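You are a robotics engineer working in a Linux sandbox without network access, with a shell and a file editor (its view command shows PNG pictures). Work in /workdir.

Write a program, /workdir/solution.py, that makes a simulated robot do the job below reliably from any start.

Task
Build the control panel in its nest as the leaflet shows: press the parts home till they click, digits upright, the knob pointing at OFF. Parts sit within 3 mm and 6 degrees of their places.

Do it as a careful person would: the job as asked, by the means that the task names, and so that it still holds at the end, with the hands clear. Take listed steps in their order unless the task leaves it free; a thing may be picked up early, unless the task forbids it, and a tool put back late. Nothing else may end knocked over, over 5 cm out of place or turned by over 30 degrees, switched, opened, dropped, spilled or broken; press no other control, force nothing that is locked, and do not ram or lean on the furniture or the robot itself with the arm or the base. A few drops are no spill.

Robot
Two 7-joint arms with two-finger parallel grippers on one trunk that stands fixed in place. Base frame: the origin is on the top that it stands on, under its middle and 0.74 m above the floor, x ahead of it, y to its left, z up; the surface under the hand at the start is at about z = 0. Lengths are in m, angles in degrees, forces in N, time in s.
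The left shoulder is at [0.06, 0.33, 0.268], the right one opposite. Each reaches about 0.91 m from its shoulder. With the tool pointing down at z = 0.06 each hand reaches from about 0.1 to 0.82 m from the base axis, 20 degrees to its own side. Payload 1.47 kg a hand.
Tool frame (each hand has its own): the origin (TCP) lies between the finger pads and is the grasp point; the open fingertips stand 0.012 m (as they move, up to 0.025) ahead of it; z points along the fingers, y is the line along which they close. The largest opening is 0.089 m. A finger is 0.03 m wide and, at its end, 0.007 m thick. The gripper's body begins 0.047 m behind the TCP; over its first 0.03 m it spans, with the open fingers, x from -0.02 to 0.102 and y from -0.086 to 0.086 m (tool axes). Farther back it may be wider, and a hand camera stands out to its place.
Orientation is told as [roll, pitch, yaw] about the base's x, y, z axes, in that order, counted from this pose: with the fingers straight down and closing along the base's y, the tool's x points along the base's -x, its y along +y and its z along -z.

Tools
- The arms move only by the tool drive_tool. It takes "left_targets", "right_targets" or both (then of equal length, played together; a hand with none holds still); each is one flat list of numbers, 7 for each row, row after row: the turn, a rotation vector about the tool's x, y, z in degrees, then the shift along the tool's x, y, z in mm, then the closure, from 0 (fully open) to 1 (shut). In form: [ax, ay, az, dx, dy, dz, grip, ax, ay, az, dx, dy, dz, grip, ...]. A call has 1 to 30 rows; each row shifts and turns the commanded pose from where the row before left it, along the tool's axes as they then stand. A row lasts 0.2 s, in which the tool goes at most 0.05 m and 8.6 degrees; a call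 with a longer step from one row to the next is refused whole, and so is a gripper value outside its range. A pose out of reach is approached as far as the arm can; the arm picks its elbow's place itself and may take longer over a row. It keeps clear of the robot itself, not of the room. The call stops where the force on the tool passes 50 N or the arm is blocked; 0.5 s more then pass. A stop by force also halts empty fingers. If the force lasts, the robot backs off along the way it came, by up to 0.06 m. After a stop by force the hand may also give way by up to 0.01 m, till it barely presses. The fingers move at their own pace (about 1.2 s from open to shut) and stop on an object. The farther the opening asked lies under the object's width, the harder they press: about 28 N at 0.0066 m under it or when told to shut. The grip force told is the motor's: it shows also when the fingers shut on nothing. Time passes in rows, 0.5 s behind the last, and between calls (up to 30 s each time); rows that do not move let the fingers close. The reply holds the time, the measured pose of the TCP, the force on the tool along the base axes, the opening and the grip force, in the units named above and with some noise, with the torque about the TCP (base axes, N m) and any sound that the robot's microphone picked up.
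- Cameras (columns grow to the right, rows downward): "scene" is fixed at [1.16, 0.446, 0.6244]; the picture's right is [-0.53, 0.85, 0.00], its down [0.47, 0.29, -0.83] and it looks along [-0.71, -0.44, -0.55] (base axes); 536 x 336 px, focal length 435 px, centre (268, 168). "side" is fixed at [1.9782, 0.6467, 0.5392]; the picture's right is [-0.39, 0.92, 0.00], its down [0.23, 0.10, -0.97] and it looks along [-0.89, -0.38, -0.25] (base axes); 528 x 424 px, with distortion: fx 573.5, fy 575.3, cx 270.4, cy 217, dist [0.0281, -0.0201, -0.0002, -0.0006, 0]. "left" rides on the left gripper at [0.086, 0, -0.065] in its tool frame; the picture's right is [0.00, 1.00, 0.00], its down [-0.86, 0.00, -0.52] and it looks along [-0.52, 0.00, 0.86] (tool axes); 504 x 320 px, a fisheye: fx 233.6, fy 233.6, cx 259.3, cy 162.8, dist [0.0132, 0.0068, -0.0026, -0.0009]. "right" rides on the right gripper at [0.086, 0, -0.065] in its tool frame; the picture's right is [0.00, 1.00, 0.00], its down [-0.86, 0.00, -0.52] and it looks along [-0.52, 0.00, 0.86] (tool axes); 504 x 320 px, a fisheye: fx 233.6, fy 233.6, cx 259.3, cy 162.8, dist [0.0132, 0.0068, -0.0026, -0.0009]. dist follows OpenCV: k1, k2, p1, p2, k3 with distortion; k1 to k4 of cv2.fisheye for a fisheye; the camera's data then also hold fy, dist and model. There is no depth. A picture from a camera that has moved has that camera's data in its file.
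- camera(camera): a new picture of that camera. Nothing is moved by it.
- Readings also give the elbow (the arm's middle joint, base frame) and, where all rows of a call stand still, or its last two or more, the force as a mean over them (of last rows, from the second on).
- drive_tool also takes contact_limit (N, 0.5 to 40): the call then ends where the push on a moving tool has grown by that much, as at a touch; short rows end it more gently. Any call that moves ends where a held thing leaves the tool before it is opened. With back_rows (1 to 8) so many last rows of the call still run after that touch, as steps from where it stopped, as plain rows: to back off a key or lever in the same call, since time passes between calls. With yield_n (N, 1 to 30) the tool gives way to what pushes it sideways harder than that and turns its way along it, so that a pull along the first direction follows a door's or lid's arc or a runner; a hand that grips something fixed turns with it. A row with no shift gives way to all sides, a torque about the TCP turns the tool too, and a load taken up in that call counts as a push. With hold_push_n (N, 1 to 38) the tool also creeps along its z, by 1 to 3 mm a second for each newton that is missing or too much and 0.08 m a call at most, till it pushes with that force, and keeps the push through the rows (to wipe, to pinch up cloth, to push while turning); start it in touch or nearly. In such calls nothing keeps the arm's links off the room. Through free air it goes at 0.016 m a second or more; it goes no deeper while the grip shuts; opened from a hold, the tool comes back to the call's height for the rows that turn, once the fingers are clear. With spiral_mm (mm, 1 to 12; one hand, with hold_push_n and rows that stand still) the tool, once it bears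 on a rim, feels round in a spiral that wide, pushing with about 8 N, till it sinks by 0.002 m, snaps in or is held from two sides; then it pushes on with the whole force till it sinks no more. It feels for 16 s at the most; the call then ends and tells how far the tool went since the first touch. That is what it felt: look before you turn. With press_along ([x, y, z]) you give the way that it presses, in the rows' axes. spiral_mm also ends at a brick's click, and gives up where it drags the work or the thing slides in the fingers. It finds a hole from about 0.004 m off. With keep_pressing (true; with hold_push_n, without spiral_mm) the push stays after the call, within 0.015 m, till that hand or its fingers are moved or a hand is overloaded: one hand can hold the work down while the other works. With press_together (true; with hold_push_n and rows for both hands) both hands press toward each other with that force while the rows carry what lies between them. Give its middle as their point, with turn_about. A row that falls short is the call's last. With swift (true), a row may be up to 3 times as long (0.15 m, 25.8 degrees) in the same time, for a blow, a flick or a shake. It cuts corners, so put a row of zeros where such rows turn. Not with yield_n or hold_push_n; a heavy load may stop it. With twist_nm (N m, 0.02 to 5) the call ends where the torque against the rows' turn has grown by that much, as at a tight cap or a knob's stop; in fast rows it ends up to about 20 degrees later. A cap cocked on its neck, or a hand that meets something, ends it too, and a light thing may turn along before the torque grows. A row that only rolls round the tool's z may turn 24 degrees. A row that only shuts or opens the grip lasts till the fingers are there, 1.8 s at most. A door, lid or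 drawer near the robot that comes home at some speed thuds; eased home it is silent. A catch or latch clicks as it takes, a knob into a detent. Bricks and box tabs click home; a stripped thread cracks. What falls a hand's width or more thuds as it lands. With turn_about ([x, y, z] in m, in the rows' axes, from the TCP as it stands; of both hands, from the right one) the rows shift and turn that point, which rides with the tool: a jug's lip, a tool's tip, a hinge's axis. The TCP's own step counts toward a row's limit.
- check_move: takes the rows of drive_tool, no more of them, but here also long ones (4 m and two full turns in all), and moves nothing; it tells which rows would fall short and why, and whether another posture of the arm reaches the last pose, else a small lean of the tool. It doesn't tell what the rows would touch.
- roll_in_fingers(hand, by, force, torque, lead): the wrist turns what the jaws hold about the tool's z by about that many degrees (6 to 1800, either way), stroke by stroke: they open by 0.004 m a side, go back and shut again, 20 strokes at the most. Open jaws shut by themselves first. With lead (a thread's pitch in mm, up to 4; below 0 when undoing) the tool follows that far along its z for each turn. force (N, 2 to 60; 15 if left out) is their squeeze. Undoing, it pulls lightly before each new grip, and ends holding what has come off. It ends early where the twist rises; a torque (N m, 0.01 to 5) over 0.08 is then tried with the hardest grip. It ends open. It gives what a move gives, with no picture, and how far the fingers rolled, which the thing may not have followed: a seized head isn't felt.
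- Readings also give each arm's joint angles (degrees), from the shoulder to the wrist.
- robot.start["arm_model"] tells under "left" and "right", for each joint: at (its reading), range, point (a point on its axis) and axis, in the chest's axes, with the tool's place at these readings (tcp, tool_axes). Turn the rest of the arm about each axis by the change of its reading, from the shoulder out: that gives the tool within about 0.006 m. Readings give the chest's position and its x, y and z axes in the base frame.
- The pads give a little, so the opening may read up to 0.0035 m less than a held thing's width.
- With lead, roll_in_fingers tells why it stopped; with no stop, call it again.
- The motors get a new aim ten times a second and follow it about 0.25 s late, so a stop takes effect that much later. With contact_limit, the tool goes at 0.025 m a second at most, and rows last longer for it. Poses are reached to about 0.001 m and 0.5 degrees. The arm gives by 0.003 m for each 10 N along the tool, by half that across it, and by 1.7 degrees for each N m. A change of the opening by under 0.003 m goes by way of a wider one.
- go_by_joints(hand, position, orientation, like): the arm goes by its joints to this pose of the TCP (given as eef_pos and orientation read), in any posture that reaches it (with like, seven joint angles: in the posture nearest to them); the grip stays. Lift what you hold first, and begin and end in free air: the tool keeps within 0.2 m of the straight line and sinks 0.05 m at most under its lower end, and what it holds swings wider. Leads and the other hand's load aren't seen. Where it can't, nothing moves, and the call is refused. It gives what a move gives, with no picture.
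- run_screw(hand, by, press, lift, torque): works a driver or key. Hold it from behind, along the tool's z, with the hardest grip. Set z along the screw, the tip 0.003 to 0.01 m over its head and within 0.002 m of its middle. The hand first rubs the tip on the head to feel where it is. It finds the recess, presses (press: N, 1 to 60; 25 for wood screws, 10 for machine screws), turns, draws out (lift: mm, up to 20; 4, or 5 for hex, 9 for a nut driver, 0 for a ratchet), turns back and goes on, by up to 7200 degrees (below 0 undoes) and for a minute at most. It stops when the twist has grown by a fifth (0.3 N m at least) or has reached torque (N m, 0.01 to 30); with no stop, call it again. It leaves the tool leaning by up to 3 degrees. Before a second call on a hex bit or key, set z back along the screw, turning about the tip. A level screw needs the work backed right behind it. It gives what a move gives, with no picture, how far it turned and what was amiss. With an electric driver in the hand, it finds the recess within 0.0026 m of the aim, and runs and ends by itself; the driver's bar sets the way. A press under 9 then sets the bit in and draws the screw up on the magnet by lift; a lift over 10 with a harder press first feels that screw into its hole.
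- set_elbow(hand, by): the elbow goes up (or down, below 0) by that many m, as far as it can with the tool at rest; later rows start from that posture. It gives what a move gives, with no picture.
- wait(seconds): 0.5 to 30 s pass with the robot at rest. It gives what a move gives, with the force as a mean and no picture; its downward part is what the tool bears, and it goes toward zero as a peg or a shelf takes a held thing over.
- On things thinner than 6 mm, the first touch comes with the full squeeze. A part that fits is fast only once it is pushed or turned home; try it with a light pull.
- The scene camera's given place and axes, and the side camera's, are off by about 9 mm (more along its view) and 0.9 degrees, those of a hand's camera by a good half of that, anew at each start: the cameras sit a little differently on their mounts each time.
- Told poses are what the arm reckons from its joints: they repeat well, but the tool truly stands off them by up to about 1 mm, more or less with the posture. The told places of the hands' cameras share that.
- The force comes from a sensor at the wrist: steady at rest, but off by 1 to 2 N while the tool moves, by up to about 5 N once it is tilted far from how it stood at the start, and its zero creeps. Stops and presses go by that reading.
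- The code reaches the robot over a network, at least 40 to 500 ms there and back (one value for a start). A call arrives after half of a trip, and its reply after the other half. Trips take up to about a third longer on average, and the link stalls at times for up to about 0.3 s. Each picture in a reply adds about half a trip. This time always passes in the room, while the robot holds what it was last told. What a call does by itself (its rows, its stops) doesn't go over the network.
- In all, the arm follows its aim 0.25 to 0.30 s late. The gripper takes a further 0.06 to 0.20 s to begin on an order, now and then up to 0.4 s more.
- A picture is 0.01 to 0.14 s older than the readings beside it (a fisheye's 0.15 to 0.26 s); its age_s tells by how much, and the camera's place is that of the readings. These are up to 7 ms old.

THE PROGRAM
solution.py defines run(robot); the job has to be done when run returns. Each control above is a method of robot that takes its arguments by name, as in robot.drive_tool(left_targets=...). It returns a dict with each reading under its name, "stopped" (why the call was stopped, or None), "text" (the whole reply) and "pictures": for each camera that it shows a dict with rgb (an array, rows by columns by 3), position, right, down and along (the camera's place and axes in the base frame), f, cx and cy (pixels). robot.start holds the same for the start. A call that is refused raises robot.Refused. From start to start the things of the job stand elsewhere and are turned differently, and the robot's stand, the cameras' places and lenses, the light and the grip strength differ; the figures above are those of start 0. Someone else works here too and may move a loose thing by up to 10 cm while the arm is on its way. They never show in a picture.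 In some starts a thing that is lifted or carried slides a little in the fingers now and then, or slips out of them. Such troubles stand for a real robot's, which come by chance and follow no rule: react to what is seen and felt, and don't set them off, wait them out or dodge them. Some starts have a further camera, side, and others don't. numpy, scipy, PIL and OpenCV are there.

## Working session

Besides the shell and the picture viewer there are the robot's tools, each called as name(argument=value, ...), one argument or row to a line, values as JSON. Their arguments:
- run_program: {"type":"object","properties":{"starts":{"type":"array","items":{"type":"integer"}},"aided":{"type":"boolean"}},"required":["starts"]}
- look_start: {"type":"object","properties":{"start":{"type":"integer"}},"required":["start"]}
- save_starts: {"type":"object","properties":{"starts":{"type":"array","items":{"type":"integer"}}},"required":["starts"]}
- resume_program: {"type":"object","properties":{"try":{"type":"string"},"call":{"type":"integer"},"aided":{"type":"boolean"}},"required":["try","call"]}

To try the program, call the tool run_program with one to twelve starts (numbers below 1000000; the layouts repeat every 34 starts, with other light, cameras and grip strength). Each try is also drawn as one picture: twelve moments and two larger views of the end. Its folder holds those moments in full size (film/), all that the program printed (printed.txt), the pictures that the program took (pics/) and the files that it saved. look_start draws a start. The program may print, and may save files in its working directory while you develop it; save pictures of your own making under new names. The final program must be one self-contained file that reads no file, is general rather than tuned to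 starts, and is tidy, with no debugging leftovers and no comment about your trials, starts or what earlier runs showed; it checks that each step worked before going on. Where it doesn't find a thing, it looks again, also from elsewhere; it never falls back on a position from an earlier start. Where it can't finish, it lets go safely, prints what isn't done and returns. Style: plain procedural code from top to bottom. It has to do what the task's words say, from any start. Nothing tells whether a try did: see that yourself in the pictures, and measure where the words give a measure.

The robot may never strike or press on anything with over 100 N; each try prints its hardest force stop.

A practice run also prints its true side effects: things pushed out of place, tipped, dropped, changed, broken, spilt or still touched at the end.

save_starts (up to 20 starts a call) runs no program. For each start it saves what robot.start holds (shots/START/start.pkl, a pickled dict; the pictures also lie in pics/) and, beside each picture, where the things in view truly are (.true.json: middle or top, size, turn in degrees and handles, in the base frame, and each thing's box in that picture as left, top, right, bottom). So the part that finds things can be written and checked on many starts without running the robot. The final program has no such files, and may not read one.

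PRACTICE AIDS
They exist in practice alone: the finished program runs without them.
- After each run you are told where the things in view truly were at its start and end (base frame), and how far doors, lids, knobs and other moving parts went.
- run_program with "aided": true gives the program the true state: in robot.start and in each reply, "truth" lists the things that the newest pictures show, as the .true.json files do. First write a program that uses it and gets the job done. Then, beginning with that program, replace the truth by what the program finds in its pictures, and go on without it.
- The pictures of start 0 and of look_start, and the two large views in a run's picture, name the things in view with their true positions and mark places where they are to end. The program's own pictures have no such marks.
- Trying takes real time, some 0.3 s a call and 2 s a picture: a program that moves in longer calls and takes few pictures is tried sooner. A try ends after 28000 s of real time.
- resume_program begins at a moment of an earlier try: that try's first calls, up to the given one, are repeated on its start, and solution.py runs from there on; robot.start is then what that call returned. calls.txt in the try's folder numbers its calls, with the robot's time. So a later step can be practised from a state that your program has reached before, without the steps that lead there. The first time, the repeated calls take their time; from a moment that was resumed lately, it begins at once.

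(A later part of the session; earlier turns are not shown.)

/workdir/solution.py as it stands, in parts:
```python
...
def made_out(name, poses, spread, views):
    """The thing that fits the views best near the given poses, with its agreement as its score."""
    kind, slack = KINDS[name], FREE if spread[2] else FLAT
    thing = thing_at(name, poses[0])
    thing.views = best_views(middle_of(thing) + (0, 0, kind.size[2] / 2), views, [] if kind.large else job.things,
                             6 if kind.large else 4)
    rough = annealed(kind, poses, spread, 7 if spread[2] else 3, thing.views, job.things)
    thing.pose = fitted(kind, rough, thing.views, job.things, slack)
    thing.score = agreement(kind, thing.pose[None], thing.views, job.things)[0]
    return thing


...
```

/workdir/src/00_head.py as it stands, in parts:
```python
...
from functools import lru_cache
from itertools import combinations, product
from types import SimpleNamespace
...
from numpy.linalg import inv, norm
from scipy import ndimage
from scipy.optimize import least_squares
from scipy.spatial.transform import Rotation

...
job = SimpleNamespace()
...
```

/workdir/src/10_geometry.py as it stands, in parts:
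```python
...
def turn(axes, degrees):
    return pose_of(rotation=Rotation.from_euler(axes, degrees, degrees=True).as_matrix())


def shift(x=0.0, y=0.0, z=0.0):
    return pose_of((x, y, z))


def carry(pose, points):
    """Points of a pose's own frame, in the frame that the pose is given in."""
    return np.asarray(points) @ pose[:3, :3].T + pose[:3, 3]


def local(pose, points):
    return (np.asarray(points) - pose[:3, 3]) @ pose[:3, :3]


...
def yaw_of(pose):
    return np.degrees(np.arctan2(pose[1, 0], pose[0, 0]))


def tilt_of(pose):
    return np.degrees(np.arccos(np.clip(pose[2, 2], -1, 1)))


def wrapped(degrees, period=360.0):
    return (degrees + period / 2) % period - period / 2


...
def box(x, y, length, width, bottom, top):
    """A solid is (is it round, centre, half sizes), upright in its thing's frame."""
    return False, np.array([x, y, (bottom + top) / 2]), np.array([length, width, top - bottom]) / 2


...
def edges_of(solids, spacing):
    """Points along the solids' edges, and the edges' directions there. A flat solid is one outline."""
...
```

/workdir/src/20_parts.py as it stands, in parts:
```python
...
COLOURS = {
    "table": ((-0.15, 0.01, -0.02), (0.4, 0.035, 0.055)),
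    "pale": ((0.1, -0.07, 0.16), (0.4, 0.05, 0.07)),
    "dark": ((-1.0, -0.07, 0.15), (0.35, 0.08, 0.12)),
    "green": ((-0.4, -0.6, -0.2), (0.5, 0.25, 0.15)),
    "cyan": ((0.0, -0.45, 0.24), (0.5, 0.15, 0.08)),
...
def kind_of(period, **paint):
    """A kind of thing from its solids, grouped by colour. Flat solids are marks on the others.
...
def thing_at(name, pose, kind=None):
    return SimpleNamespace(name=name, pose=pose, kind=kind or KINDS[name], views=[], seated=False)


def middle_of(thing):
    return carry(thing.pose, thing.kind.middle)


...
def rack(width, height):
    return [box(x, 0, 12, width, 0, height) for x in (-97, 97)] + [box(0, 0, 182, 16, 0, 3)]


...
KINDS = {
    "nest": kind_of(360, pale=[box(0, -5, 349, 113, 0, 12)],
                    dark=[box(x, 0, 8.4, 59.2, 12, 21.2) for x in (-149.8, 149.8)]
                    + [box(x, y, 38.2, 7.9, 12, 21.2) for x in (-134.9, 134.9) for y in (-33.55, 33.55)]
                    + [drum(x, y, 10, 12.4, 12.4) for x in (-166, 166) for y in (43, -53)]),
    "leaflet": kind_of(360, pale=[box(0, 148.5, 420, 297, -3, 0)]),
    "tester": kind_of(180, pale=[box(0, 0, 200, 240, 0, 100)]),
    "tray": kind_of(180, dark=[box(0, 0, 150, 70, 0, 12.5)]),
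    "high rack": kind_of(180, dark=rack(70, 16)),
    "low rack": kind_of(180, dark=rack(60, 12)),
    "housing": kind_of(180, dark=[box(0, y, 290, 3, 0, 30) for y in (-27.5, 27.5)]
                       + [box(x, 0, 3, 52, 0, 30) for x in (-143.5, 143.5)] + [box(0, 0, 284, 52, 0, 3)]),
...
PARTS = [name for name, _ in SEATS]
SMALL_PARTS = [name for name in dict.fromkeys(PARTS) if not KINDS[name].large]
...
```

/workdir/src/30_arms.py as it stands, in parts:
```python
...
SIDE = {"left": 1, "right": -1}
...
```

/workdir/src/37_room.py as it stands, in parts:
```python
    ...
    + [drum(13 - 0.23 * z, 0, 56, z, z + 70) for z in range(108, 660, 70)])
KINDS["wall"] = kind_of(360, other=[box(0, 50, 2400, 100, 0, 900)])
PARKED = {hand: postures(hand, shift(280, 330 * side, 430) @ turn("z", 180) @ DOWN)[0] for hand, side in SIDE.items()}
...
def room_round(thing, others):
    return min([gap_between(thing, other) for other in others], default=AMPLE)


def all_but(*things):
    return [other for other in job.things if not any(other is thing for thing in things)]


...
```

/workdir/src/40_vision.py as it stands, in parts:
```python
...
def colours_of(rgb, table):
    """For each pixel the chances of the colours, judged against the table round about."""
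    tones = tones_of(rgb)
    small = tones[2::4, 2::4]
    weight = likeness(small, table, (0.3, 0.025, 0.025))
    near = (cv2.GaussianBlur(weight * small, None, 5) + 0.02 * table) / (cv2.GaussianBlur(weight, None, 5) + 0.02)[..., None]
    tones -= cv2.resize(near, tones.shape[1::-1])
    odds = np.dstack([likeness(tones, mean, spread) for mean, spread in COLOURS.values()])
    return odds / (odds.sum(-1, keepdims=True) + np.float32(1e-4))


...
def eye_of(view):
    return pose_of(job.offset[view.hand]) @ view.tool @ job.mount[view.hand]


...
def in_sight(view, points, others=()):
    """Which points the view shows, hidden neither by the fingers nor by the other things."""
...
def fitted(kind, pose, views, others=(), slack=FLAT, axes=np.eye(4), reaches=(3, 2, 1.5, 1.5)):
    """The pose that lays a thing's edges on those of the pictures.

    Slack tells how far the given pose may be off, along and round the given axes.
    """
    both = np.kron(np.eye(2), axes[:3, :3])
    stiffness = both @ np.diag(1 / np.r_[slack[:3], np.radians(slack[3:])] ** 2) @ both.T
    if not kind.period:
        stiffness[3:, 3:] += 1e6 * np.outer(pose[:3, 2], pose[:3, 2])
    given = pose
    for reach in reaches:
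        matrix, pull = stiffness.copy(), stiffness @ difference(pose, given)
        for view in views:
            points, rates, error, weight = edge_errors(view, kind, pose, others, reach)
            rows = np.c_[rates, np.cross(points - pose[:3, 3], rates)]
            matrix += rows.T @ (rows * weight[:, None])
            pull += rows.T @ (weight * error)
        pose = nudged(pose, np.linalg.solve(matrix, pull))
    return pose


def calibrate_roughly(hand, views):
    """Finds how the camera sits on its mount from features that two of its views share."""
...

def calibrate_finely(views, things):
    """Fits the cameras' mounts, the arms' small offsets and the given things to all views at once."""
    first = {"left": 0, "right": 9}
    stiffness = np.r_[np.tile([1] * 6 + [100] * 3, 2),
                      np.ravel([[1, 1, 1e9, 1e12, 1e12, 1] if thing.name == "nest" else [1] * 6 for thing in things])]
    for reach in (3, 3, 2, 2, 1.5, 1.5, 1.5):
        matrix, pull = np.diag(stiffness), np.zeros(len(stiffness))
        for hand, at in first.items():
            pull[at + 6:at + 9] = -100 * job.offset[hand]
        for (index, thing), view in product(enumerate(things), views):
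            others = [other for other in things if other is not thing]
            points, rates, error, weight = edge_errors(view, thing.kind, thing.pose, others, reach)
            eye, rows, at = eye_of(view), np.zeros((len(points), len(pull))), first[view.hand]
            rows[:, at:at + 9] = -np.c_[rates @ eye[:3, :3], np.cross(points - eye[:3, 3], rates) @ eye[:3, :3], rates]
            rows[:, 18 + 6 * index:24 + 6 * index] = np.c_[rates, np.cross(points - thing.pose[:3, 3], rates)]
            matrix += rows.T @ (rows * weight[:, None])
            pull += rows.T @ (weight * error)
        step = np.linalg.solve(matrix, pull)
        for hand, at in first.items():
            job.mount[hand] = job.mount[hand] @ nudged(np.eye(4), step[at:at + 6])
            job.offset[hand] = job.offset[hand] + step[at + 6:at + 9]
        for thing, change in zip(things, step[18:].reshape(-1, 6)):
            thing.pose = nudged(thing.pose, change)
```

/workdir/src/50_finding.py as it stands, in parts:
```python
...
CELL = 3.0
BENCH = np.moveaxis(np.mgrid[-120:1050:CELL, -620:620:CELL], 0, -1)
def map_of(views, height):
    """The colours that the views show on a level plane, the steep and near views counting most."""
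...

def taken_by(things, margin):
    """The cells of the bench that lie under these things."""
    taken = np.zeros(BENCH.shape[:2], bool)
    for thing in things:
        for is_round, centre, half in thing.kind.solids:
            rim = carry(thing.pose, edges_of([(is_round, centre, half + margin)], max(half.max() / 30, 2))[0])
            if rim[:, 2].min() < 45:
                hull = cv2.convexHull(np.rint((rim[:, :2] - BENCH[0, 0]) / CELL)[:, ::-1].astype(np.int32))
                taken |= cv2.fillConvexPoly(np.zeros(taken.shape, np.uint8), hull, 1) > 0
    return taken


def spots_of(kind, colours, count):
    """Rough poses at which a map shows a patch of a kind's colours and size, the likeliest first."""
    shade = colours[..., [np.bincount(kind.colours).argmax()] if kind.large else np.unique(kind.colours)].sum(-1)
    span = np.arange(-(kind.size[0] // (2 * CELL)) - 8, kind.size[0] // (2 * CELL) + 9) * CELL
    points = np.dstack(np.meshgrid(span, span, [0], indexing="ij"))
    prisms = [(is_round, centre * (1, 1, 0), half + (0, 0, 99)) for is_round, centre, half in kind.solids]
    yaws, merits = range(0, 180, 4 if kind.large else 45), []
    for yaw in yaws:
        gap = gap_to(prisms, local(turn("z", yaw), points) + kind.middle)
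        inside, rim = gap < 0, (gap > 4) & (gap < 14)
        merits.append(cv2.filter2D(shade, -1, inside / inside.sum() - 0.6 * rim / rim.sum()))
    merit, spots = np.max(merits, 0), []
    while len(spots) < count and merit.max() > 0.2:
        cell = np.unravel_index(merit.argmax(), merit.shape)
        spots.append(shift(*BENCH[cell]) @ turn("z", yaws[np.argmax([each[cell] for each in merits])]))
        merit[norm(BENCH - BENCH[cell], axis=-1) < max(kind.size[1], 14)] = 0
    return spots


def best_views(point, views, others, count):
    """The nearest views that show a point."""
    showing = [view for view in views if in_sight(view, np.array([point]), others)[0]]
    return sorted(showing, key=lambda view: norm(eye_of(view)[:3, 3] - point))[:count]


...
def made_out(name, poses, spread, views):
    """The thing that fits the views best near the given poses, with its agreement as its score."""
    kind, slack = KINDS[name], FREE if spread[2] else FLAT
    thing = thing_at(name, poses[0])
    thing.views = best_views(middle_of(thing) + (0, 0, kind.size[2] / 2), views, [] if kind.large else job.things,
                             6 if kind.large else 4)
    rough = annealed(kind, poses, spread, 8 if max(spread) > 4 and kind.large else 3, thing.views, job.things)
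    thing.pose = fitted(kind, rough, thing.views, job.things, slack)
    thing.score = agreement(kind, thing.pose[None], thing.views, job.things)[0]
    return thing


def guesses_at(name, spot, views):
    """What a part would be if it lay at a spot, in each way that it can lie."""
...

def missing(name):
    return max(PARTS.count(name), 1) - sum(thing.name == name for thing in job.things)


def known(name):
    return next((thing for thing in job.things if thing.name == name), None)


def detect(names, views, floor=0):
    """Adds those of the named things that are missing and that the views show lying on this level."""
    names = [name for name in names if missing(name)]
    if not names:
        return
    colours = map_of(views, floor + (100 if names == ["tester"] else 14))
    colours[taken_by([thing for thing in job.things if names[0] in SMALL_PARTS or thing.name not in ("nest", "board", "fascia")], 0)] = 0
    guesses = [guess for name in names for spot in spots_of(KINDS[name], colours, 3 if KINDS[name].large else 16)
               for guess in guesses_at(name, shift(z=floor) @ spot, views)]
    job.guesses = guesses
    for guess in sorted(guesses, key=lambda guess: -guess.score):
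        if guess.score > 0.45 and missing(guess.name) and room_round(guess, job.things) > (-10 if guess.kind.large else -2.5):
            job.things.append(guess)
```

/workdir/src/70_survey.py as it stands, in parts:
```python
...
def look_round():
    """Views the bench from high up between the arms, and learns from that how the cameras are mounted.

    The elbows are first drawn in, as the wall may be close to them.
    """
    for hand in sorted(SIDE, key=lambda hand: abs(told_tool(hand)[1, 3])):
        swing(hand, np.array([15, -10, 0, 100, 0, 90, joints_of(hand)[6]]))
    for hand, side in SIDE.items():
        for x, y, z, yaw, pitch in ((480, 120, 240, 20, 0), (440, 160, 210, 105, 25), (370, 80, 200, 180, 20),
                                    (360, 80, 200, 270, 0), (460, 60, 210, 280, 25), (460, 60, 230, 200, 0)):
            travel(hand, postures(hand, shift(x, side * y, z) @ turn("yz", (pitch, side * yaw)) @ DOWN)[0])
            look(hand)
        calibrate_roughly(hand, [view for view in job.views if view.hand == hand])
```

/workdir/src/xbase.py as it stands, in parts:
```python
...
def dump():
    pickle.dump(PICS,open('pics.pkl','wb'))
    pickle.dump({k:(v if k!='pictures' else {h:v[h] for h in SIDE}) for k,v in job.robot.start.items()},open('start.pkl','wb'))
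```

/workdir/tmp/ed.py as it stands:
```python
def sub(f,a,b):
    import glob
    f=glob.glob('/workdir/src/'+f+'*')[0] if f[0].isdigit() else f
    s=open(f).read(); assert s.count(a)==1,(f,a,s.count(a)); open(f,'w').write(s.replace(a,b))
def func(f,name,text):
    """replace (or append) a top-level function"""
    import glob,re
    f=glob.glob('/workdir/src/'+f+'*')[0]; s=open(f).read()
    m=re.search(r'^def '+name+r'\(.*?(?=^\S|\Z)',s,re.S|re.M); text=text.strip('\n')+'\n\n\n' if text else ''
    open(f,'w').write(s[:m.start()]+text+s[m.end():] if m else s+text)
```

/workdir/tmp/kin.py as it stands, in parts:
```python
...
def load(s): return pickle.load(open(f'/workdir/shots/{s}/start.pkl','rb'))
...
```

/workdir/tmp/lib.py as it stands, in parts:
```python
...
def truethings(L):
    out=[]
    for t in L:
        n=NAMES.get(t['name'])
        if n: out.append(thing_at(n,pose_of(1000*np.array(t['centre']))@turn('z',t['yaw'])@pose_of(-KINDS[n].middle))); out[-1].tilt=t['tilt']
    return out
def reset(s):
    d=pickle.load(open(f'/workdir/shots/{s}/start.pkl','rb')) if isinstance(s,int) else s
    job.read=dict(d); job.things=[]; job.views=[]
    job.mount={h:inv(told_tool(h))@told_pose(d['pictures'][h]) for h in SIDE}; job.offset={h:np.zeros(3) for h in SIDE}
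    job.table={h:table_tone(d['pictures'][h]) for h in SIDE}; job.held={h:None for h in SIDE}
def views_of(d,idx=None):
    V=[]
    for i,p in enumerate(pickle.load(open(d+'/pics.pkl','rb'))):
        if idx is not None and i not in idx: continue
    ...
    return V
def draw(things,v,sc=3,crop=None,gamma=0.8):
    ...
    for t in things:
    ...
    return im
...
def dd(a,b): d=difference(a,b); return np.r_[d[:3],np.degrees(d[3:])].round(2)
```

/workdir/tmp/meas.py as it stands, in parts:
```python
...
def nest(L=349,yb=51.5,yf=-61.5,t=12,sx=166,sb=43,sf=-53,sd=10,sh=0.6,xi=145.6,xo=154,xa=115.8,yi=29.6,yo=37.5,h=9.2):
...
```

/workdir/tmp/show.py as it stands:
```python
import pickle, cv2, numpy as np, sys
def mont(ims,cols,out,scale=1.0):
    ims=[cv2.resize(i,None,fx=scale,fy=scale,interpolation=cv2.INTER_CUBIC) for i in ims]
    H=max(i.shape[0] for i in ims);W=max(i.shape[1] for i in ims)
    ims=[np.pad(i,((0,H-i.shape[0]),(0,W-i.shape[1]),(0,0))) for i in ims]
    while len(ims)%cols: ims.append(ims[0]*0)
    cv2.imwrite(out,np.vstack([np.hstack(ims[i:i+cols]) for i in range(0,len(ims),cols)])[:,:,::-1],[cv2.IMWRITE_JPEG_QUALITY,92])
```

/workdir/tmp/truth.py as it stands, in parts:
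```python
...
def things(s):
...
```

View /workdir/tmp/a.jpg

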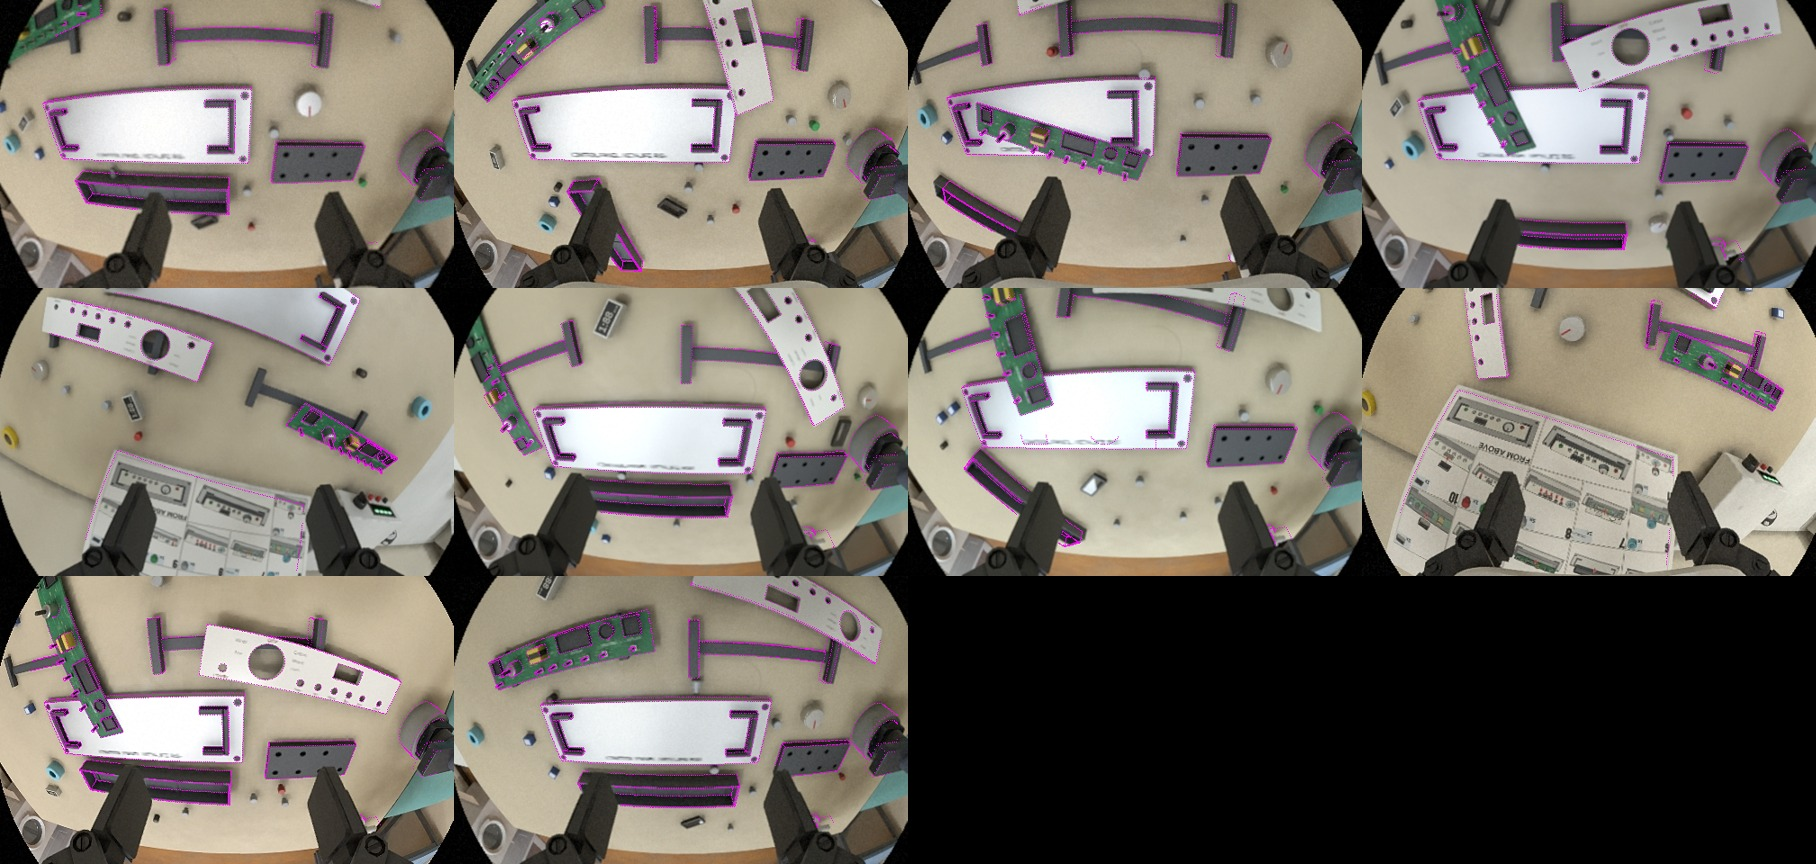

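```bash
cd /workdir; python - <<'E'
exec(open('tmp/ed.py').read())
func('50','best_views','''
def best_views(thing, views):
    """The views that show the most of a thing from the nearest."""
    skin = carry(thing.pose, thing.kind.skin)
    merits = np.array([in_sight(view, skin, all_but(thing)) @ norm(skin - eye_of(view)[:3, 3], axis=1) ** -2.0
                       for view in views])
    return [views[index] for index in np.argsort(-merits)[:6 if thing.kind.large else 4] if merits[index]]
''')
sub('50','''best_views(middle_of(thing) + (0, 0, kind.size[2] / 2), views, [] if kind.large else job.things,
                             6 if kind.large else 4)''','best_views(thing, views)')
func('50','detect','''
def detect(names, views, floor=0):
    """Adds those of the named things that are missing and that the views show lying on this level."""
    names = [name for name in names if missing(name)]
    if not names:
        return
    colours = map_of(views, floor + 14)
    for thing in job.things:
        if not KINDS[names[0]].large or thing.name not in ("nest", "board", "fascia"):
            colours[cells_under(thing)] = 0
        elif thing.name != "nest":
            colours[cells_under(thing)] = 0.5 * np.eye(len(COLOURS))[2]
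    guesses = [guess for name in names for spot in spots_of(KINDS[name], colours, 4 if KINDS[name].large else 16)
               for guess in guesses_at(name, shift(z=floor) @ spot, views)]
    job.guesses = guesses
    for guess in sorted(guesses, key=lambda guess: -guess.score):
        if guess.score > 0.45 and missing(guess.name) and room_round(guess, job.things) > (-5 if guess.kind.large else -2.5):
            job.things.append(guess)
''')
func('50','taken_by','''
def cells_under(thing):
    under = np.zeros(BENCH.shape[:2], np.uint8)
    for solid in thing.kind.solids:
        rim = carry(thing.pose, edges_of([solid], max(solid[2].max() / 30, 2))[0])
        if rim[:, 2].min() < 45:
            cv2.fillConvexPoly(under, cv2.convexHull(np.int32(np.rint((rim[:, 1::-1] - BENCH[0, 0, ::-1]) / CELL))), 1)
    return under > 0
''')
sub('40','def calibrate_finely(views, things):','def calibrate_finely(views, things, reaches):')
sub('40','for reach in (3, 3, 2, 2, 1.5, 1.5, 1.5):','for reach in reaches:')
E
cat > tmp/t.py <<'E'
exec(open('tmp/lib.py').read())
def one(d):
  M=[]
  for rough in (1,0):
    s=int(d.split('start')[1]); reset(s); V=job.views=views_of(d); t0=time.time(); o=[]
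    if rough:
        for h in SIDE: calibrate_roughly(h,[v for v in V[:12] if v.hand==h])
    job.things=[thing_at('stand',np.eye(4))]
    detect(['nest'],V[:12]);  detect(['housing','fascia','tray'],V[:12]); sc=[round(t.score,2) for t in job.things[1:]]
    calibrate_finely(V[:12],job.things[1:],(8,8,6,6,4,4,3,2)); m=dict(job.mount)
    job.things=job.things[:1];detect(['nest'],V);  detect(['housing','board','fascia','tray'],V)
    calibrate_finely(V,job.things[1:],(3,2,2,1.5,1.5,1.5)); M.append(dict(job.mount))
  N=known('nest').pose
  job.things.append(made_out('leaflet',[N@shift(x,y)@turn('x',60) for x in(-80,0,80) for y in (300,360)],(30,20,0,0,0,5),V))
  job.things.append(made_out('tester',[N@shift(x,y) for x in(-480,-430,-380) for y in (360,400)],(20,20,0,0,0,5),V))
  detect(['high rack','low rack'],V)
  print(s,round(time.time()-t0),np.array(sc),*[dd(M[0][h],M[1][h])[:3].round(1) for h in SIDE],*[norm(dd(m[h],M[1][h])[:3]).round(1) for h in SIDE],' '.join(f"{t.name[:4]} {t.score:.2f}"+(f" {(inv(N)@t.pose)[:2,3].round()} {yaw_of(inv(N)@t.pose):.0f}" if t.name not in PARTS+['nest','tray'] else '') for t in job.things[1:]))
  for t in job.things: t.views=[]
  pickle.dump((job.mount,job.offset,job.things),open(f'tmp/big{s}.pkl','wb'))
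  return draw(job.things,V[14],1)
from multiprocessing import Pool
mont(Pool(2).map(one,sorted(glob.glob('runs/01[78]_*')))[:8],4,'tmp/a.jpg',0.9)
E
python tmp/t.py
```

```text
16 39 [0.68 0.71 0.67 0.67] [-0.  -0.1 -0. ] [-0.  0. -0.] 0.3 0.3 nest 0.81 fasc 0.93 tray 0.80 hous 0.75 boar 0.71 leaf 0.75 [-90. 320.] 2 test 0.53 [-445.  381.] 2 low  0.73 [-184.  125.] -178
21 39 [0.63 0.74 0.69 0.59] [-0.  -0.1  0. ] [-0.  0.  0.] 0.4 0.4 nest 0.76 fasc 0.92 tray 0.81 boar 0.74 hous 0.66 leaf 0.64 [149. 340.] -20 test 0.49 [-440.  381.] 0 low  0.75 [-180.  129.] -173 high 0.73 [162. 120.] 180
28 36 [0.58 0.75 0.68 0.57] [-0.  0. -0.] [-0.  0.  0.] 0.2 0.3 nest 0.69 fasc 0.93 tray 0.82 boar 0.70 hous 0.68 leaf 0.60 [ 48. 375.] -17 test 0.49 [-453.  418.] -7 low  0.78 [-168.  120.] -180 high 0.65 [162. 120.] 180
33 36 [0.66 0.77 0.73 0.61] [-0.  0. -0.] [-0. -0.  0.] 0.1 0.2 nest 0.76 fasc 0.88 tray 0.83 boar 0.75 hous 0.68 leaf 0.60 [ 73. 343.] -16 test 0.52 [-442.  392.] -2 high 0.72 [162. 120.] 180
22 35 [0.64 0.69 0.67 0.54] [ 0.  0. -0.] [ 0. -0.  0.] 0.8 0.5 nest 0.80 fasc 0.90 tray 0.82 boar 0.73 hous 0.67 leaf 0.65 [ 32. 357.] -6 test 0.52 [-440.  383.] 0 low  0.69 [-171.  155.] -3 high 0.67 [162. 120.] -180
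8 35 [0.67 0.78 0.7  0.5 ] [ 1.  -2.2 -0.6] [-0.   0.1 -0.1] 3.5 0.2 nest 0.78 fasc 0.88 tray 0.76 boar 0.64 hous 0.58 leaf 0.74 [ 25. 339.] -0 test 0.52 [-441.  398.] -1 high 0.67 [168. 120.] 180
24 40 [0.65 0.75 0.73 0.48] [-0.1  0.  -0.1] [ 0.2 -0.2  0.2] 0.3 0.3 nest 0.73 fasc 0.87 tray 0.82 hous 0.73 boar 0.69 leaf 0.76 [ 39. 319.] -2 test 0.48 [-440.  383.] -0 low  0.74 [-168.  120.] 180 high 0.69 [121. 137.] -12
26 44 [0.69 0.75 0.69 0.61] [0. 0. 0.] [ 0.  0. -0.] 0.1 0.2 nest 0.76 fasc 0.91 tray 0.82 boar 0.76 hous 0.58 leaf 0.64 [-36. 317.] 1 test 0.50 [-440.  390.] 0 low  0.69 [-192.   96.] -164 high 0.62 [168. 120.] 180multiprocessing.pool.RemoteTraceback: 
"""
Traceback (most recent call last):
  File "/workdir/tmp/t.py", line 12, in one
    calibrate_finely(V,job.things[1:],(3,2,2,1.5,1.5,1.5)); M.append(dict(job.mount))
    ~~~~~~~~~~~~~~~~^^^^^^^^^^^^^^^^^^^^^^^^^^^^^^^^^^^^^^
  File "/workdir/src/40_vision.py", line 210, in calibrate_finely
    matrix += rows.T @ (rows * weight[:, None])
numpy._core._exceptions._UFuncOutputCastingError: Cannot cast ufunc 'add' output from dtype('float64') to dtype('int64') with casting rule 'same_kind'
"""

The above exception was the direct cause of the following exception:

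Traceback (most recent call last):
  File "/workdir/tmp/t.py", line 22, in <module>
    mont(Pool(2).map(one,sorted(glob.glob('runs/01[78]_*')))[:8],4,'tmp/a.jpg',0.9)
         ~~~~~~~~~~~^^^^^^^^^^^^^^^^^^^^^^^^^^^^^^^^^^^^^^^^
numpy._core._exceptions._UFuncOutputCastingError: Cannot cast ufunc 'add' output from dtype('float64') to dtype('int64') with casting rule 'same_kind'
```

```bash
cd /workdir; python - <<'E'
exec(open('tmp/ed.py').read())
func('40','calibrate_roughly',''); func('40','rays','')
sub('00','from scipy.optimize import least_squares\n',''); sub('00','combinations, ',''); sub('00','from scipy import ndimage\n','')
sub('40','np.tile([1] * 6 + [100] * 3, 2)','np.tile([1.0] * 6 + [100] * 3, 2)')
sub('50','0.5 * np.eye(len(COLOURS))[2]','0.5')
sub('50','4 if KINDS[name].large else 16','5 if KINDS[name].large else 16')
sub('70','        calibrate_roughly(hand, [view for view in job.views if view.hand == hand])\n','')
sub('70',', and learns from that how the cameras are mounted.\n\n    The elbows are first drawn in, as the wall may be close to them.\n    """','. The elbows are drawn in first, away from the wall."""')
func('70','find_nest','''
def find_nest():
    """Finds the nest and the long parts, and learns from their edges how the cameras are mounted."""
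    for names in (["board"], ["nest"], ["housing", "fascia", "tray"]):
        detect(names, job.views)
    calibrate(job.views, job.things[1:], np.geomspace(10, 3, 10))
    del job.things[1:]
    for names in (["board"], ["nest"], ["housing", "fascia", "tray"]):
        detect(names, job.views)
    calibrate(job.views, job.things[1:], np.geomspace(4, 1.5, 6))
''')
sub('40','calibrate_finely','calibrate')
E
cat > tmp/t.py <<'E'
exec(open('tmp/lib.py').read())
def one(d):
  s=int(d.split('start')[1]); reset(s); V=views_of(d); job.views=V[:12]; t0=time.time()
  job.things=[thing_at('stand',np.eye(4))]; find_nest(); m=dict(job.mount)
  calibrate(V,job.things[1:],(3,2,2,1.5,1.5,1.5))
  N=known('nest').pose
  job.things.append(max([made_out('leaflet',[N@shift(x,y)@turn('xz',(60,a)) for x in(-90,0,90) for y in (310,360)],(30,20,0,0,0,5),V) for a in (-14,0,14)],key=lambda t:t.score))
  job.things.append(made_out('tester',[N@shift(x,y) for x in(-480,-430,-380) for y in (360,400)],(20,20,0,0,0,5),V))
  detect(['high rack','low rack'],V)
  print(s,round(time.time()-t0),*[norm(dd(m[h],job.mount[h])[:3]).round(1) for h in SIDE],' '.join(f"{t.name[:4]} {t.score:.2f}"+(f" {(inv(N)@t.pose)[:2,3].round()} {yaw_of(inv(N)@t.pose):.0f}" if t.name not in PARTS+['nest','tray'] else '') for t in job.things[1:]))
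  for t in job.things: t.views=[]
  pickle.dump((job.mount,job.offset,job.things),open(f'tmp/big{s}.pkl','wb'))
  return draw(job.things,V[14],1),draw(job.things,V[15],1)
from multiprocessing import Pool
R=Pool(2).map(one,sorted(glob.glob('runs/01[78]_*')))
mont([i for k in (1,5,8,9) for i in R[k]],4,'tmp/a.jpg',0.9)
E
python tmp/t.py
```

```text
9 59 0.2 0.2 boar 0.75 nest 0.78 fasc 0.91 tray 0.83 hous 0.63 leaf 0.76 [ 22. 293.] -4 test 0.52 [-441.  382.] 1 low  0.74 [-162.  120.] 180 high 0.69 [162. 120.] 180
10 66 0.5 0.2 boar 0.71 nest 0.54 fasc 0.91 tray 0.82 hous 0.66 leaf 0.38 [ 84. 337.] -11 test 0.12 [-342.  443.] 3 low  0.71 [160. 220.] 5 high 0.63 [-169.  192.] 5
24 89 0.2 0.2 boar 0.67 nest 0.79 fasc 0.86 tray 0.82 hous 0.48 leaf 0.80 [ 31. 326.] -3 test 0.48 [-440.  389.] -0 low  0.76 [-167.  120.] 180 high 0.69 [121. 137.] -12
26 99 0.1 0.3 boar 0.73 nest 0.76 fasc 0.91 tray 0.82 hous 0.55 leaf 0.77 [-36. 360.] -1 test 0.50 [-440.  376.] 0 low  0.69 [-192.   96.] -164 high 0.62 [168. 120.] 180
```

```bash
cd /workdir; ls -la tmp/a.jpg; cp tmp/a.jpg tmp/b.jpg; cat > tmp/t2.py <<'E'
exec(open('tmp/lib.py').read())
ims=[]
for d,s in (('runs/018_start10',10),('runs/018_start24',24),('runs/018_start26',26),('runs/017_start8',8)):
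    reset(s); V=views_of(d); job.mount,job.offset,T=pickle.load(open(f'tmp/big{s}.pkl','rb')); t0=time.time()
    M=map_of(V,14); print(time.time()-t0,V[0].colours.dtype,V[0].field.dtype)
    pal=np.array([(200,170,120),(255,255,255),(60,60,60),(0,200,0),(0,255,255),(0,0,255),(255,0,0)])
    ims.append((M@pal).astype('u1').transpose(1,0,2)[::-1])
mont(ims,4,'tmp/a.jpg',1.16)
a,b=cv2.imread('tmp/a.jpg'),cv2.imread('tmp/b.jpg'); w=min(a.shape[1],b.shape[1]); cv2.imwrite('tmp/a.jpg',np.vstack([a[:,:w],b[:,:w]]))
E
python tmp/t2.py
```

```text
-rw-r--r-- 1 agent agent 268166 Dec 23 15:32 tmp/a.jpg
0.39151906967163086 float32 complex64
0.35329151153564453 float32 complex64
0.3378262519836426 float32 complex64
0.32982635498046875 float32 complex64
```

View /workdir/tmp/a.jpg

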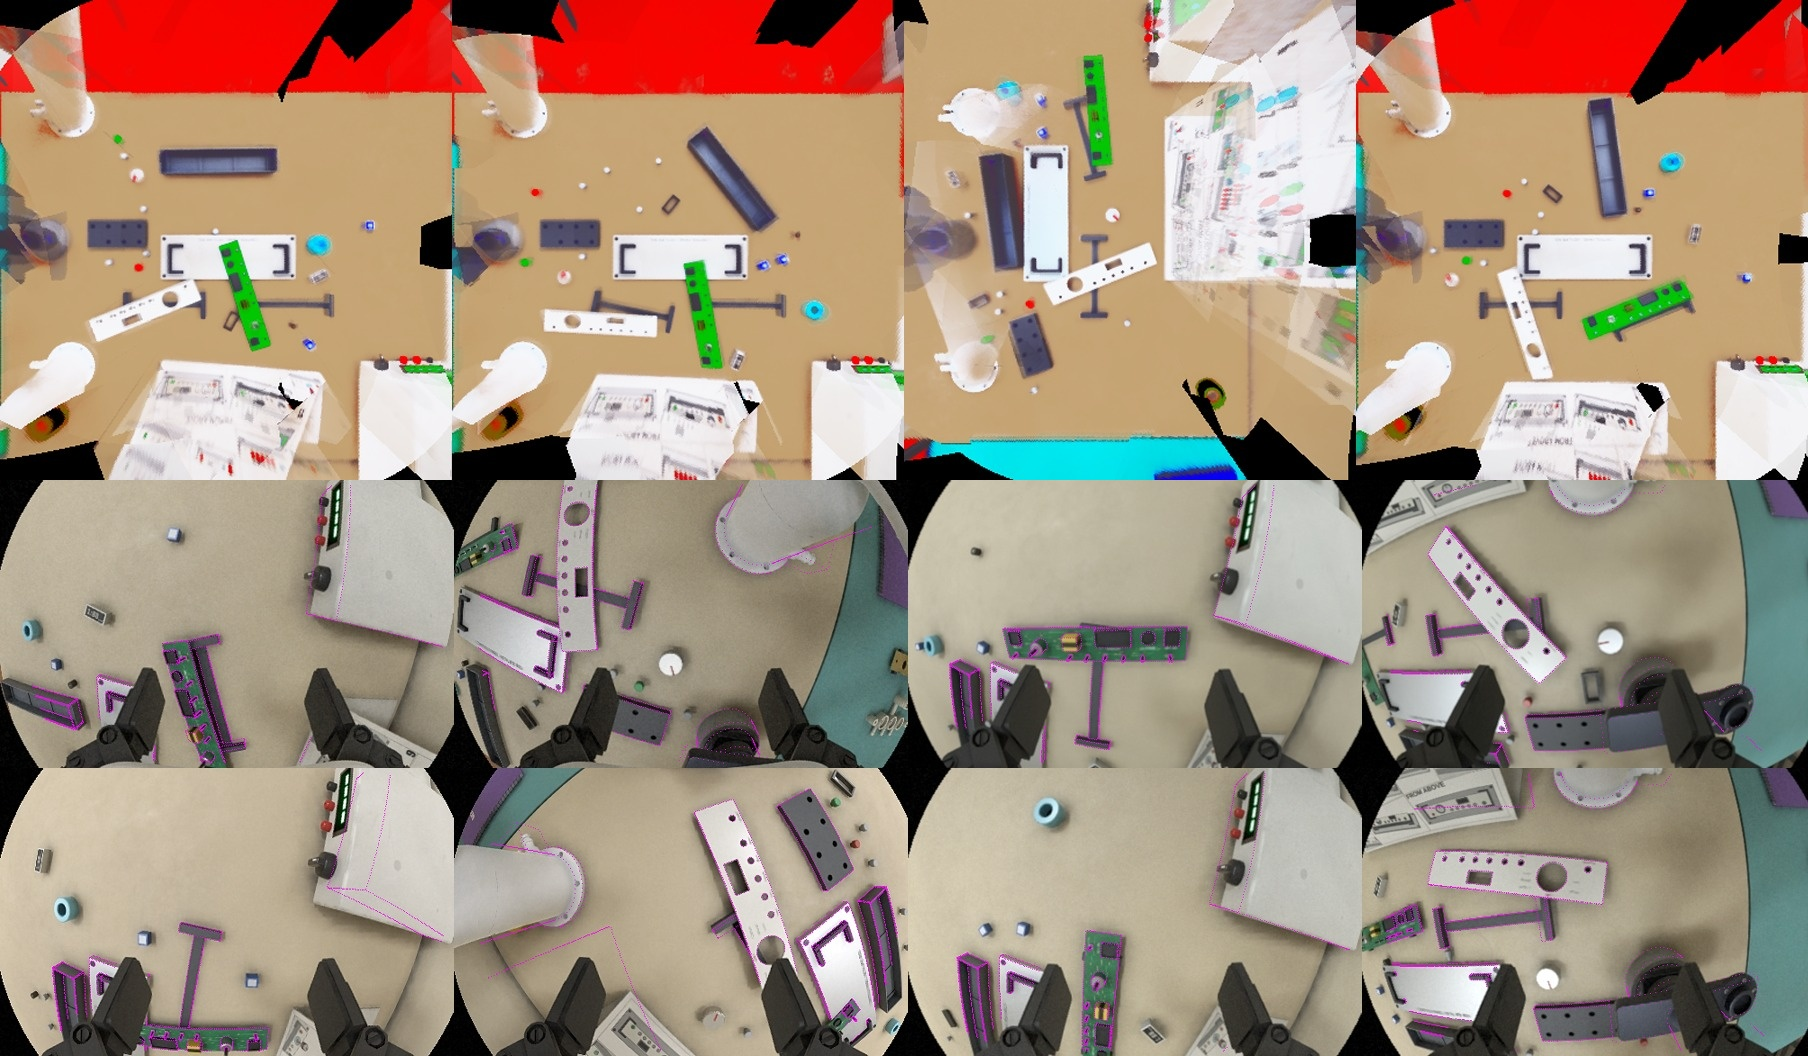

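```bash
cd /workdir; python - <<'E'
exec(open('tmp/ed.py').read())
sub('20','''    "tester": kind_of(180, pale=[box(0, 0, 200, 240, 0, 100)]),\n''','')
sub('20','''    "high rack": kind_of(180, dark=rack(70, 16)),
    "low rack": kind_of(180, dark=rack(60, 12)),
''','''    "rack": kind_of(180, dark=[box(x, 0, 12, 68, 0, 15) for x in (-97, 97)] + [box(0, 0, 182, 16, 0, 3)]),
''')
func('20','rack','')
sub('37','KINDS["wall"] = kind_of(360, other=[box(0, 50, 2400, 100, 0, 900)])','KINDS["wall and meter"] = kind_of(360, other=[box(0, 580, 2400, 100, 0, 900), box(-440, 370, 220, 290, 0, 110)])')
sub('40','''    tones -= cv2.resize(near, tones.shape[1::-1])
''','''    tones -= cv2.resize(near, tones.shape[1::-1])
    tones[..., 0] = np.clip(tones[..., 0], -1.2, 0.4)
''')
func('50','missing','''
def missing(name):
    return (PARTS + ["nest", "tray", "rack", "rack"]).count(name) - sum(thing.name == name for thing in job.things)
''')
func('50','detect','''
def detect(names, views, floor=0):
    """Adds those of the named things that are missing and that the views show lying on this level."""
    names = [name for name in names if missing(name)]
    if not names:
        return
    large, colours = KINDS[names[0]].large, map_of(views, floor + 14)
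    for thing in job.things:
        if large and thing.name in ("board", "fascia"):
            colours[cells_under(thing)] = 0.5
        elif carry(thing.pose, thing.kind.solids[0][1])[2] > floor:
            colours[cells_under(thing)] = 0.5 * (names[0] in ("board", "fascia"))
    guesses = [guess for name in names for spot in spots_of(KINDS[name], colours, 2 * missing(name) + (1 if large else 5))
               for guess in guesses_at(name, shift(z=floor) @ spot, views)]
    job.guesses = guesses
    first = len(job.things) * large
    for guess in sorted(guesses, key=lambda guess: -guess.score):
        if guess.score > 0.45 and missing(guess.name) and room_round(guess, job.things[first:]) > (0 if large else -2.5):
            job.things.append(guess)
''')
sub('50','max(kind.size[1], 14)','max(kind.size[0] / 3, 14)')
sub('50','8 if max(spread) > 4 and kind.large else 3','7 if spread[2] else 3')
func('70','find_nest','''
def find_nest():
    """Finds the nest and the other large things, and learns from their edges how the cameras are mounted."""
    for reaches in (np.geomspace(10, 3, 10), np.geomspace(4, 1.5, 5)):
        del job.things[1:]
        for name in ("board", "nest", "fascia", "housing", "tray"):
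            detect([name], job.views)
        calibrate(job.views, job.things[1:], reaches)
''')
func('70','find_leaflet','''
def find_leaflet(nest):
    """The leaflet stands behind the nest and leans back. Its foot is the front of a wide pale patch."""
    x, y, _ = np.moveaxis(local(nest, np.dstack([BENCH, 0 * BENCH[..., 0]])), -1, 0)
    colours = map_of(job.views, 5) * ((y > 200) & (np.abs(x) < 330) & ~cells_under(known("stand")))[..., None]
    colours[y > 400] = np.float32(y[y > 400, None] < 440)
    spot = spots_of(kind_of(180, pale=[box(0, 0, 420, 30, 0, 1)]), colours, 1)[0]
    spot = spot @ turn("z", 180 * (spot[:3, 0] @ nest[:3, 0] < 0))
    return made_out("leaflet", [spot @ shift(y=-15) @ turn("x", 60)], (4, 4, 0, 0, 0, 2), job.views)
''')
E
cat > tmp/ev.py <<'E'
def compare(s,T=None):
    T=T or truethings(TR.things(s)); o=[]; used=[]
    for t in T:
        c=[g for g in job.things if g.name==t.name]; g=min(c,key=lambda g:norm(middle_of(g)-middle_of(t)),default=None)
        e=norm(middle_of(g)-middle_of(t)) if g else 99
        if e>8: o.append(f"MISS {t.name} {middle_of(t)[:2]}"); continue
        used.append(g); dy=wrapped(yaw_of(g.pose)-yaw_of(t.pose),g.kind.period) if g.kind.period else 0
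        if e>1.8 or abs(dy)>4 or abs(tilt_of(g.pose)-t.tilt)>2 or g.score<0.55: o.append(f"{t.name} {g.score:.2f} e{e:.1f} dy{dy:.0f} tilt {tilt_of(g.pose):.0f}/{t.tilt}")
    return o+[f"+{g.name} {g.score:.2f} {middle_of(g)[:2].round()}" for g in job.things if g.name in PARTS and not any(g is u for u in used)]
E
cat > tmp/t.py <<'E'
exec(open('tmp/lib.py').read()); exec(open('tmp/ev.py').read())
def one(d):
  s=int(d.split('start')[1]); reset(s); V=views_of(d); job.views=V[:12]; t0=time.time()
  job.things=[thing_at('stand',np.eye(4))]; find_nest(); t1=time.time()
  N=known('nest').pose; job.things+=[find_leaflet(N),thing_at('wall and meter',N)]; job.things[-1].score=0
  job.views=V; calibrate(V,job.things[1:-2],(3,2,2,1.5,1.5,1.5))
  detect(['rack'],V)
  o=' '.join(f"{t.name[:4]} {t.score:.2f}"+(f" {(inv(N)@t.pose)[:2,3].round()} {yaw_of(inv(N)@t.pose):.0f}" if t.name not in PARTS+['nest','tray'] else '') for t in job.things[1:] if t.name in('nest','leaflet','rack'))
  for t in job.things: t.views=[]
  pickle.dump((job.mount,job.offset,job.things),open(f'tmp/big{s}.pkl','wb')); t2=time.time()
  detect(SMALL_PARTS,V)
  print(s,round(t1-t0),round(time.time()-t2),o,'\n   ',compare(s),flush=True)
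from multiprocessing import Pool
R=Pool(2).map(one,sorted(glob.glob('runs/01[78]_*')),1)
E
python tmp/t.py
```

```text
8 39 18 nest 0.79 leaf 0.00 [596. 408.] 3 rack 0.67 [168. 120.] 180 rack 0.58 [-175.  150.] -158 
    ['MISS housing [525. 207.]', 'relay 0.51 e1.4 dy-0 tilt 180/0', 'MISS display [753.  14.]', 'MISS buzzer [608.  77.]', 'fascia 0.86 e2.8 dy0 tilt 15/15', 'MISS grey button [ 77. -29.]', 'grey button 0.52 e0.6 dy0 tilt 0/0', 'window 0.66 e0.7 dy-0 tilt 180/0', '+housing 0.57 [523. 221.]', '+display 0.63 [ 661. -392.]', '+buzzer 0.58 [569.  75.]', '+knob 0.51 [ 217. -560.]', '+grey button 0.50 [ 681. -403.]']
22 40 20 nest 0.80 leaf 0.06 [635. 395.] -6 rack 0.66 [168. 120.] 180 rack 0.45 [-171.  155.] -4 
    ['MISS display [771. -71.]', 'MISS buzzer [ 504. -204.]', 'fascia 0.90 e3.2 dy-0 tilt 1/0', 'grey button 0.51 e2.6 dy0 tilt 0/0', 'MISS grey button [580.  39.]', 'grey button 0.47 e1.1 dy0 tilt 0/0', 'window 0.64 e0.7 dy0 tilt 180/0', '+buzzer 0.69 [-13. 562.]', '+display 0.60 [ 491. -555.]', '+knob 0.58 [269. -85.]', '+grey button 0.45 [ 508. -566.]']
9 38 20 nest 0.78 leaf 0.07 [648. 410.] -4 rack 0.67 [168. 120.] 180 rack 0.66 [-163.  120.] 180 
    ['MISS housing [743. 180.]', 'MISS display [ 673. -270.]', 'MISS buzzer [ 846. -185.]', 'fascia 0.91 e2.8 dy-0 tilt 4/4', 'MISS grey button [270. 233.]', 'grey button 0.55 e0.3 dy0 tilt 0/0', 'grey button 0.53 e0.6 dy0 tilt 0/0', 'grey button 0.54 e0.6 dy0 tilt 0/0', 'MISS window [ 414. -276.]', '+housing 0.60 [755. 173.]', '+buzzer 0.80 [ 15. 536.]', '+display 0.64 [ 495. -560.]', '+window 0.62 [ 32. 524.]', '+knob 0.61 [ 708. -389.]', '+grey button 0.55 [ 185. -573.]']
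10 40 18 nest 0.77 leaf 0.12 [597. 421.] 0 rack 0.60 [162. 120.] 180 rack 0.59 [-164.  120.] -180 
    ['display 0.50 e1.8 dy-2 tilt 180/0', 'MISS buzzer [ 637. -224.]', 'fascia 0.91 e3.4 dy0 tilt 1/0', 'grey button 0.50 e0.2 dy0 tilt 0/0', 'MISS grey button [199. 215.]', 'MISS grey button [256. -36.]', 'MISS window [ 477. -213.]', '+buzzer 0.61 [-122.  419.]', '+knob 0.59 [ 199. -561.]', '+window 0.53 [-60. 531.]', '+grey button 0.52 [238. 174.]', '+grey button 0.51 [ 707. -357.]']
21 44 17 nest 0.76 leaf 0.20 [542. 398.] 1 rack 0.72 [162. 121.] -180 rack 0.64 [-180.  129.] -172 
    ['MISS buzzer [772. 136.]', 'fascia 0.91 e3.3 dy-0 tilt 4/3', 'red button 0.79 e1.9 dy0 tilt 0/0', 'grey button 0.49 e1.9 dy0 tilt 0/0', 'grey button 0.50 e3.1 dy0 tilt 0/0', 'grey button 0.55 e4.4 dy0 tilt 0/0', 'green button 0.70 e4.7 dy0 tilt 90/0', 'MISS window [ 90. -15.]', '+buzzer 0.79 [-20. 552.]', '+window 0.78 [  9. 515.]', '+knob 0.49 [ 178. -340.]']
16 41 21 nest 0.81 leaf 0.06 [702. 401.] 2 rack 0.62 [-184.  125.] -178 rack 0.46 [  76. -202.] -169 
    ['MISS housing [119.  30.]', 'relay 0.52 e0.7 dy1 tilt 0/0', 'display 0.59 e2.4 dy3 tilt 180/0', 'MISS buzzer [387. 304.]', 'fascia 0.93 e3.3 dy-0 tilt 0/0', 'grey button 0.55 e0.4 dy0 tilt 0/0', 'window 0.66 e1.0 dy0 tilt 180/0', '+housing 0.51 [102.  28.]', '+buzzer 0.78 [ -98. -569.]', '+knob 0.54 [687. -33.]']
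24 42 19 nest 0.78 leaf 0.12 [587. 408.] -6 rack 0.71 [-165.  120.] 180 rack 0.70 [121. 137.] -12 
    ['housing 0.50 e5.6 dy4 tilt 1/0', 'MISS display [ 617. -311.]', 'MISS buzzer [772.  13.]', 'fascia 0.86 e3.4 dy-0 tilt 15/16', 'grey button 0.55 e3.2 dy0 tilt 0/0', 'grey button 0.54 e0.8 dy0 tilt 0/0', 'MISS grey button [215. 140.]', 'grey button 0.53 e0.5 dy0 tilt 0/0', 'window 0.66 e2.5 dy-0 tilt 180/0', '+display 0.62 [ 644. -386.]', '+buzzer 0.60 [669.  31.]', '+knob 0.58 [ 215. -547.]', '+grey button 0.57 [ 674. -415.]']
26 39 28 nest 0.76 leaf 0.05 [693. 400.] 3 rack 0.63 [168. 120.] 180 rack 0.62 [-192.   95.] -164 
    ['MISS housing [139.  71.]', 'MISS ring [149. 387.]', 'MISS relay [231. 362.]', 'MISS relay [235. 278.]', 'MISS display [ 13. 156.]', 'MISS buzzer [166. 250.]', 'fascia 0.91 e2.7 dy-0 tilt 10/10', 'red button 0.66 e2.7 dy0 tilt 90/90', 'MISS grey button [ 125. -186.]', 'grey button 0.52 e0.7 dy0 tilt 0/0', 'grey button 0.48 e1.0 dy0 tilt 0/0', 'MISS grey button [48. 63.]', 'green button 0.74 e3.9 dy0 tilt 90/0', 'MISS window [  64. -162.]', '+housing 0.52 [126.  72.]', '+knob 0.71 [418.  64.]', '+grey button 0.67 [567. -95.]', '+window 0.66 [171.  44.]', '+grey button 0.56 [770. -93.]', '+ring 0.54 [  47. -548.]', '+buzzer 0.53 [ 93. 168.]']
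28 43 17 nest 0.77 leaf 0.08 [637. 415.] -0 rack 0.66 [162. 120.] -180 rack 0.64 [-167.  120.] 180 
    ['display 0.48 e0.5 dy-178 tilt 0/0', 'MISS buzzer [535. 248.]', 'fascia 0.92 e3.3 dy0 tilt 4/4', 'grey button 0.53 e4.0 dy0 tilt 0/0', 'MISS grey button [257. 172.]', 'MISS grey button [320. 156.]', 'grey button 0.52 e0.1 dy0 tilt 0/0', '+knob 0.57 [ 722. -371.]', '+grey button 0.53 [ 381. -223.]', '+grey button 0.52 [ 674. -302.]', '+buzzer 0.48 [200. 582.]']
33 41 17 nest 0.76 leaf 0.38 [-555.  406.] 1 rack 0.70 [162. 120.] 180 
    ['MISS buzzer [568. -60.]', 'fascia 0.87 e3.2 dy0 tilt 13/13', 'MISS grey button [229. -15.]', 'grey button 0.53 e2.6 dy0 tilt 0/90', 'MISS grey button [263. 271.]', 'MISS window [351. 246.]', '+window 0.78 [ 23. 516.]', '+buzzer 0.66 [165. 620.]', '+grey button 0.60 [ 604. -355.]', '+knob 0.54 [ -49. -506.]', '+grey button 0.53 [ 596. -330.]']
```

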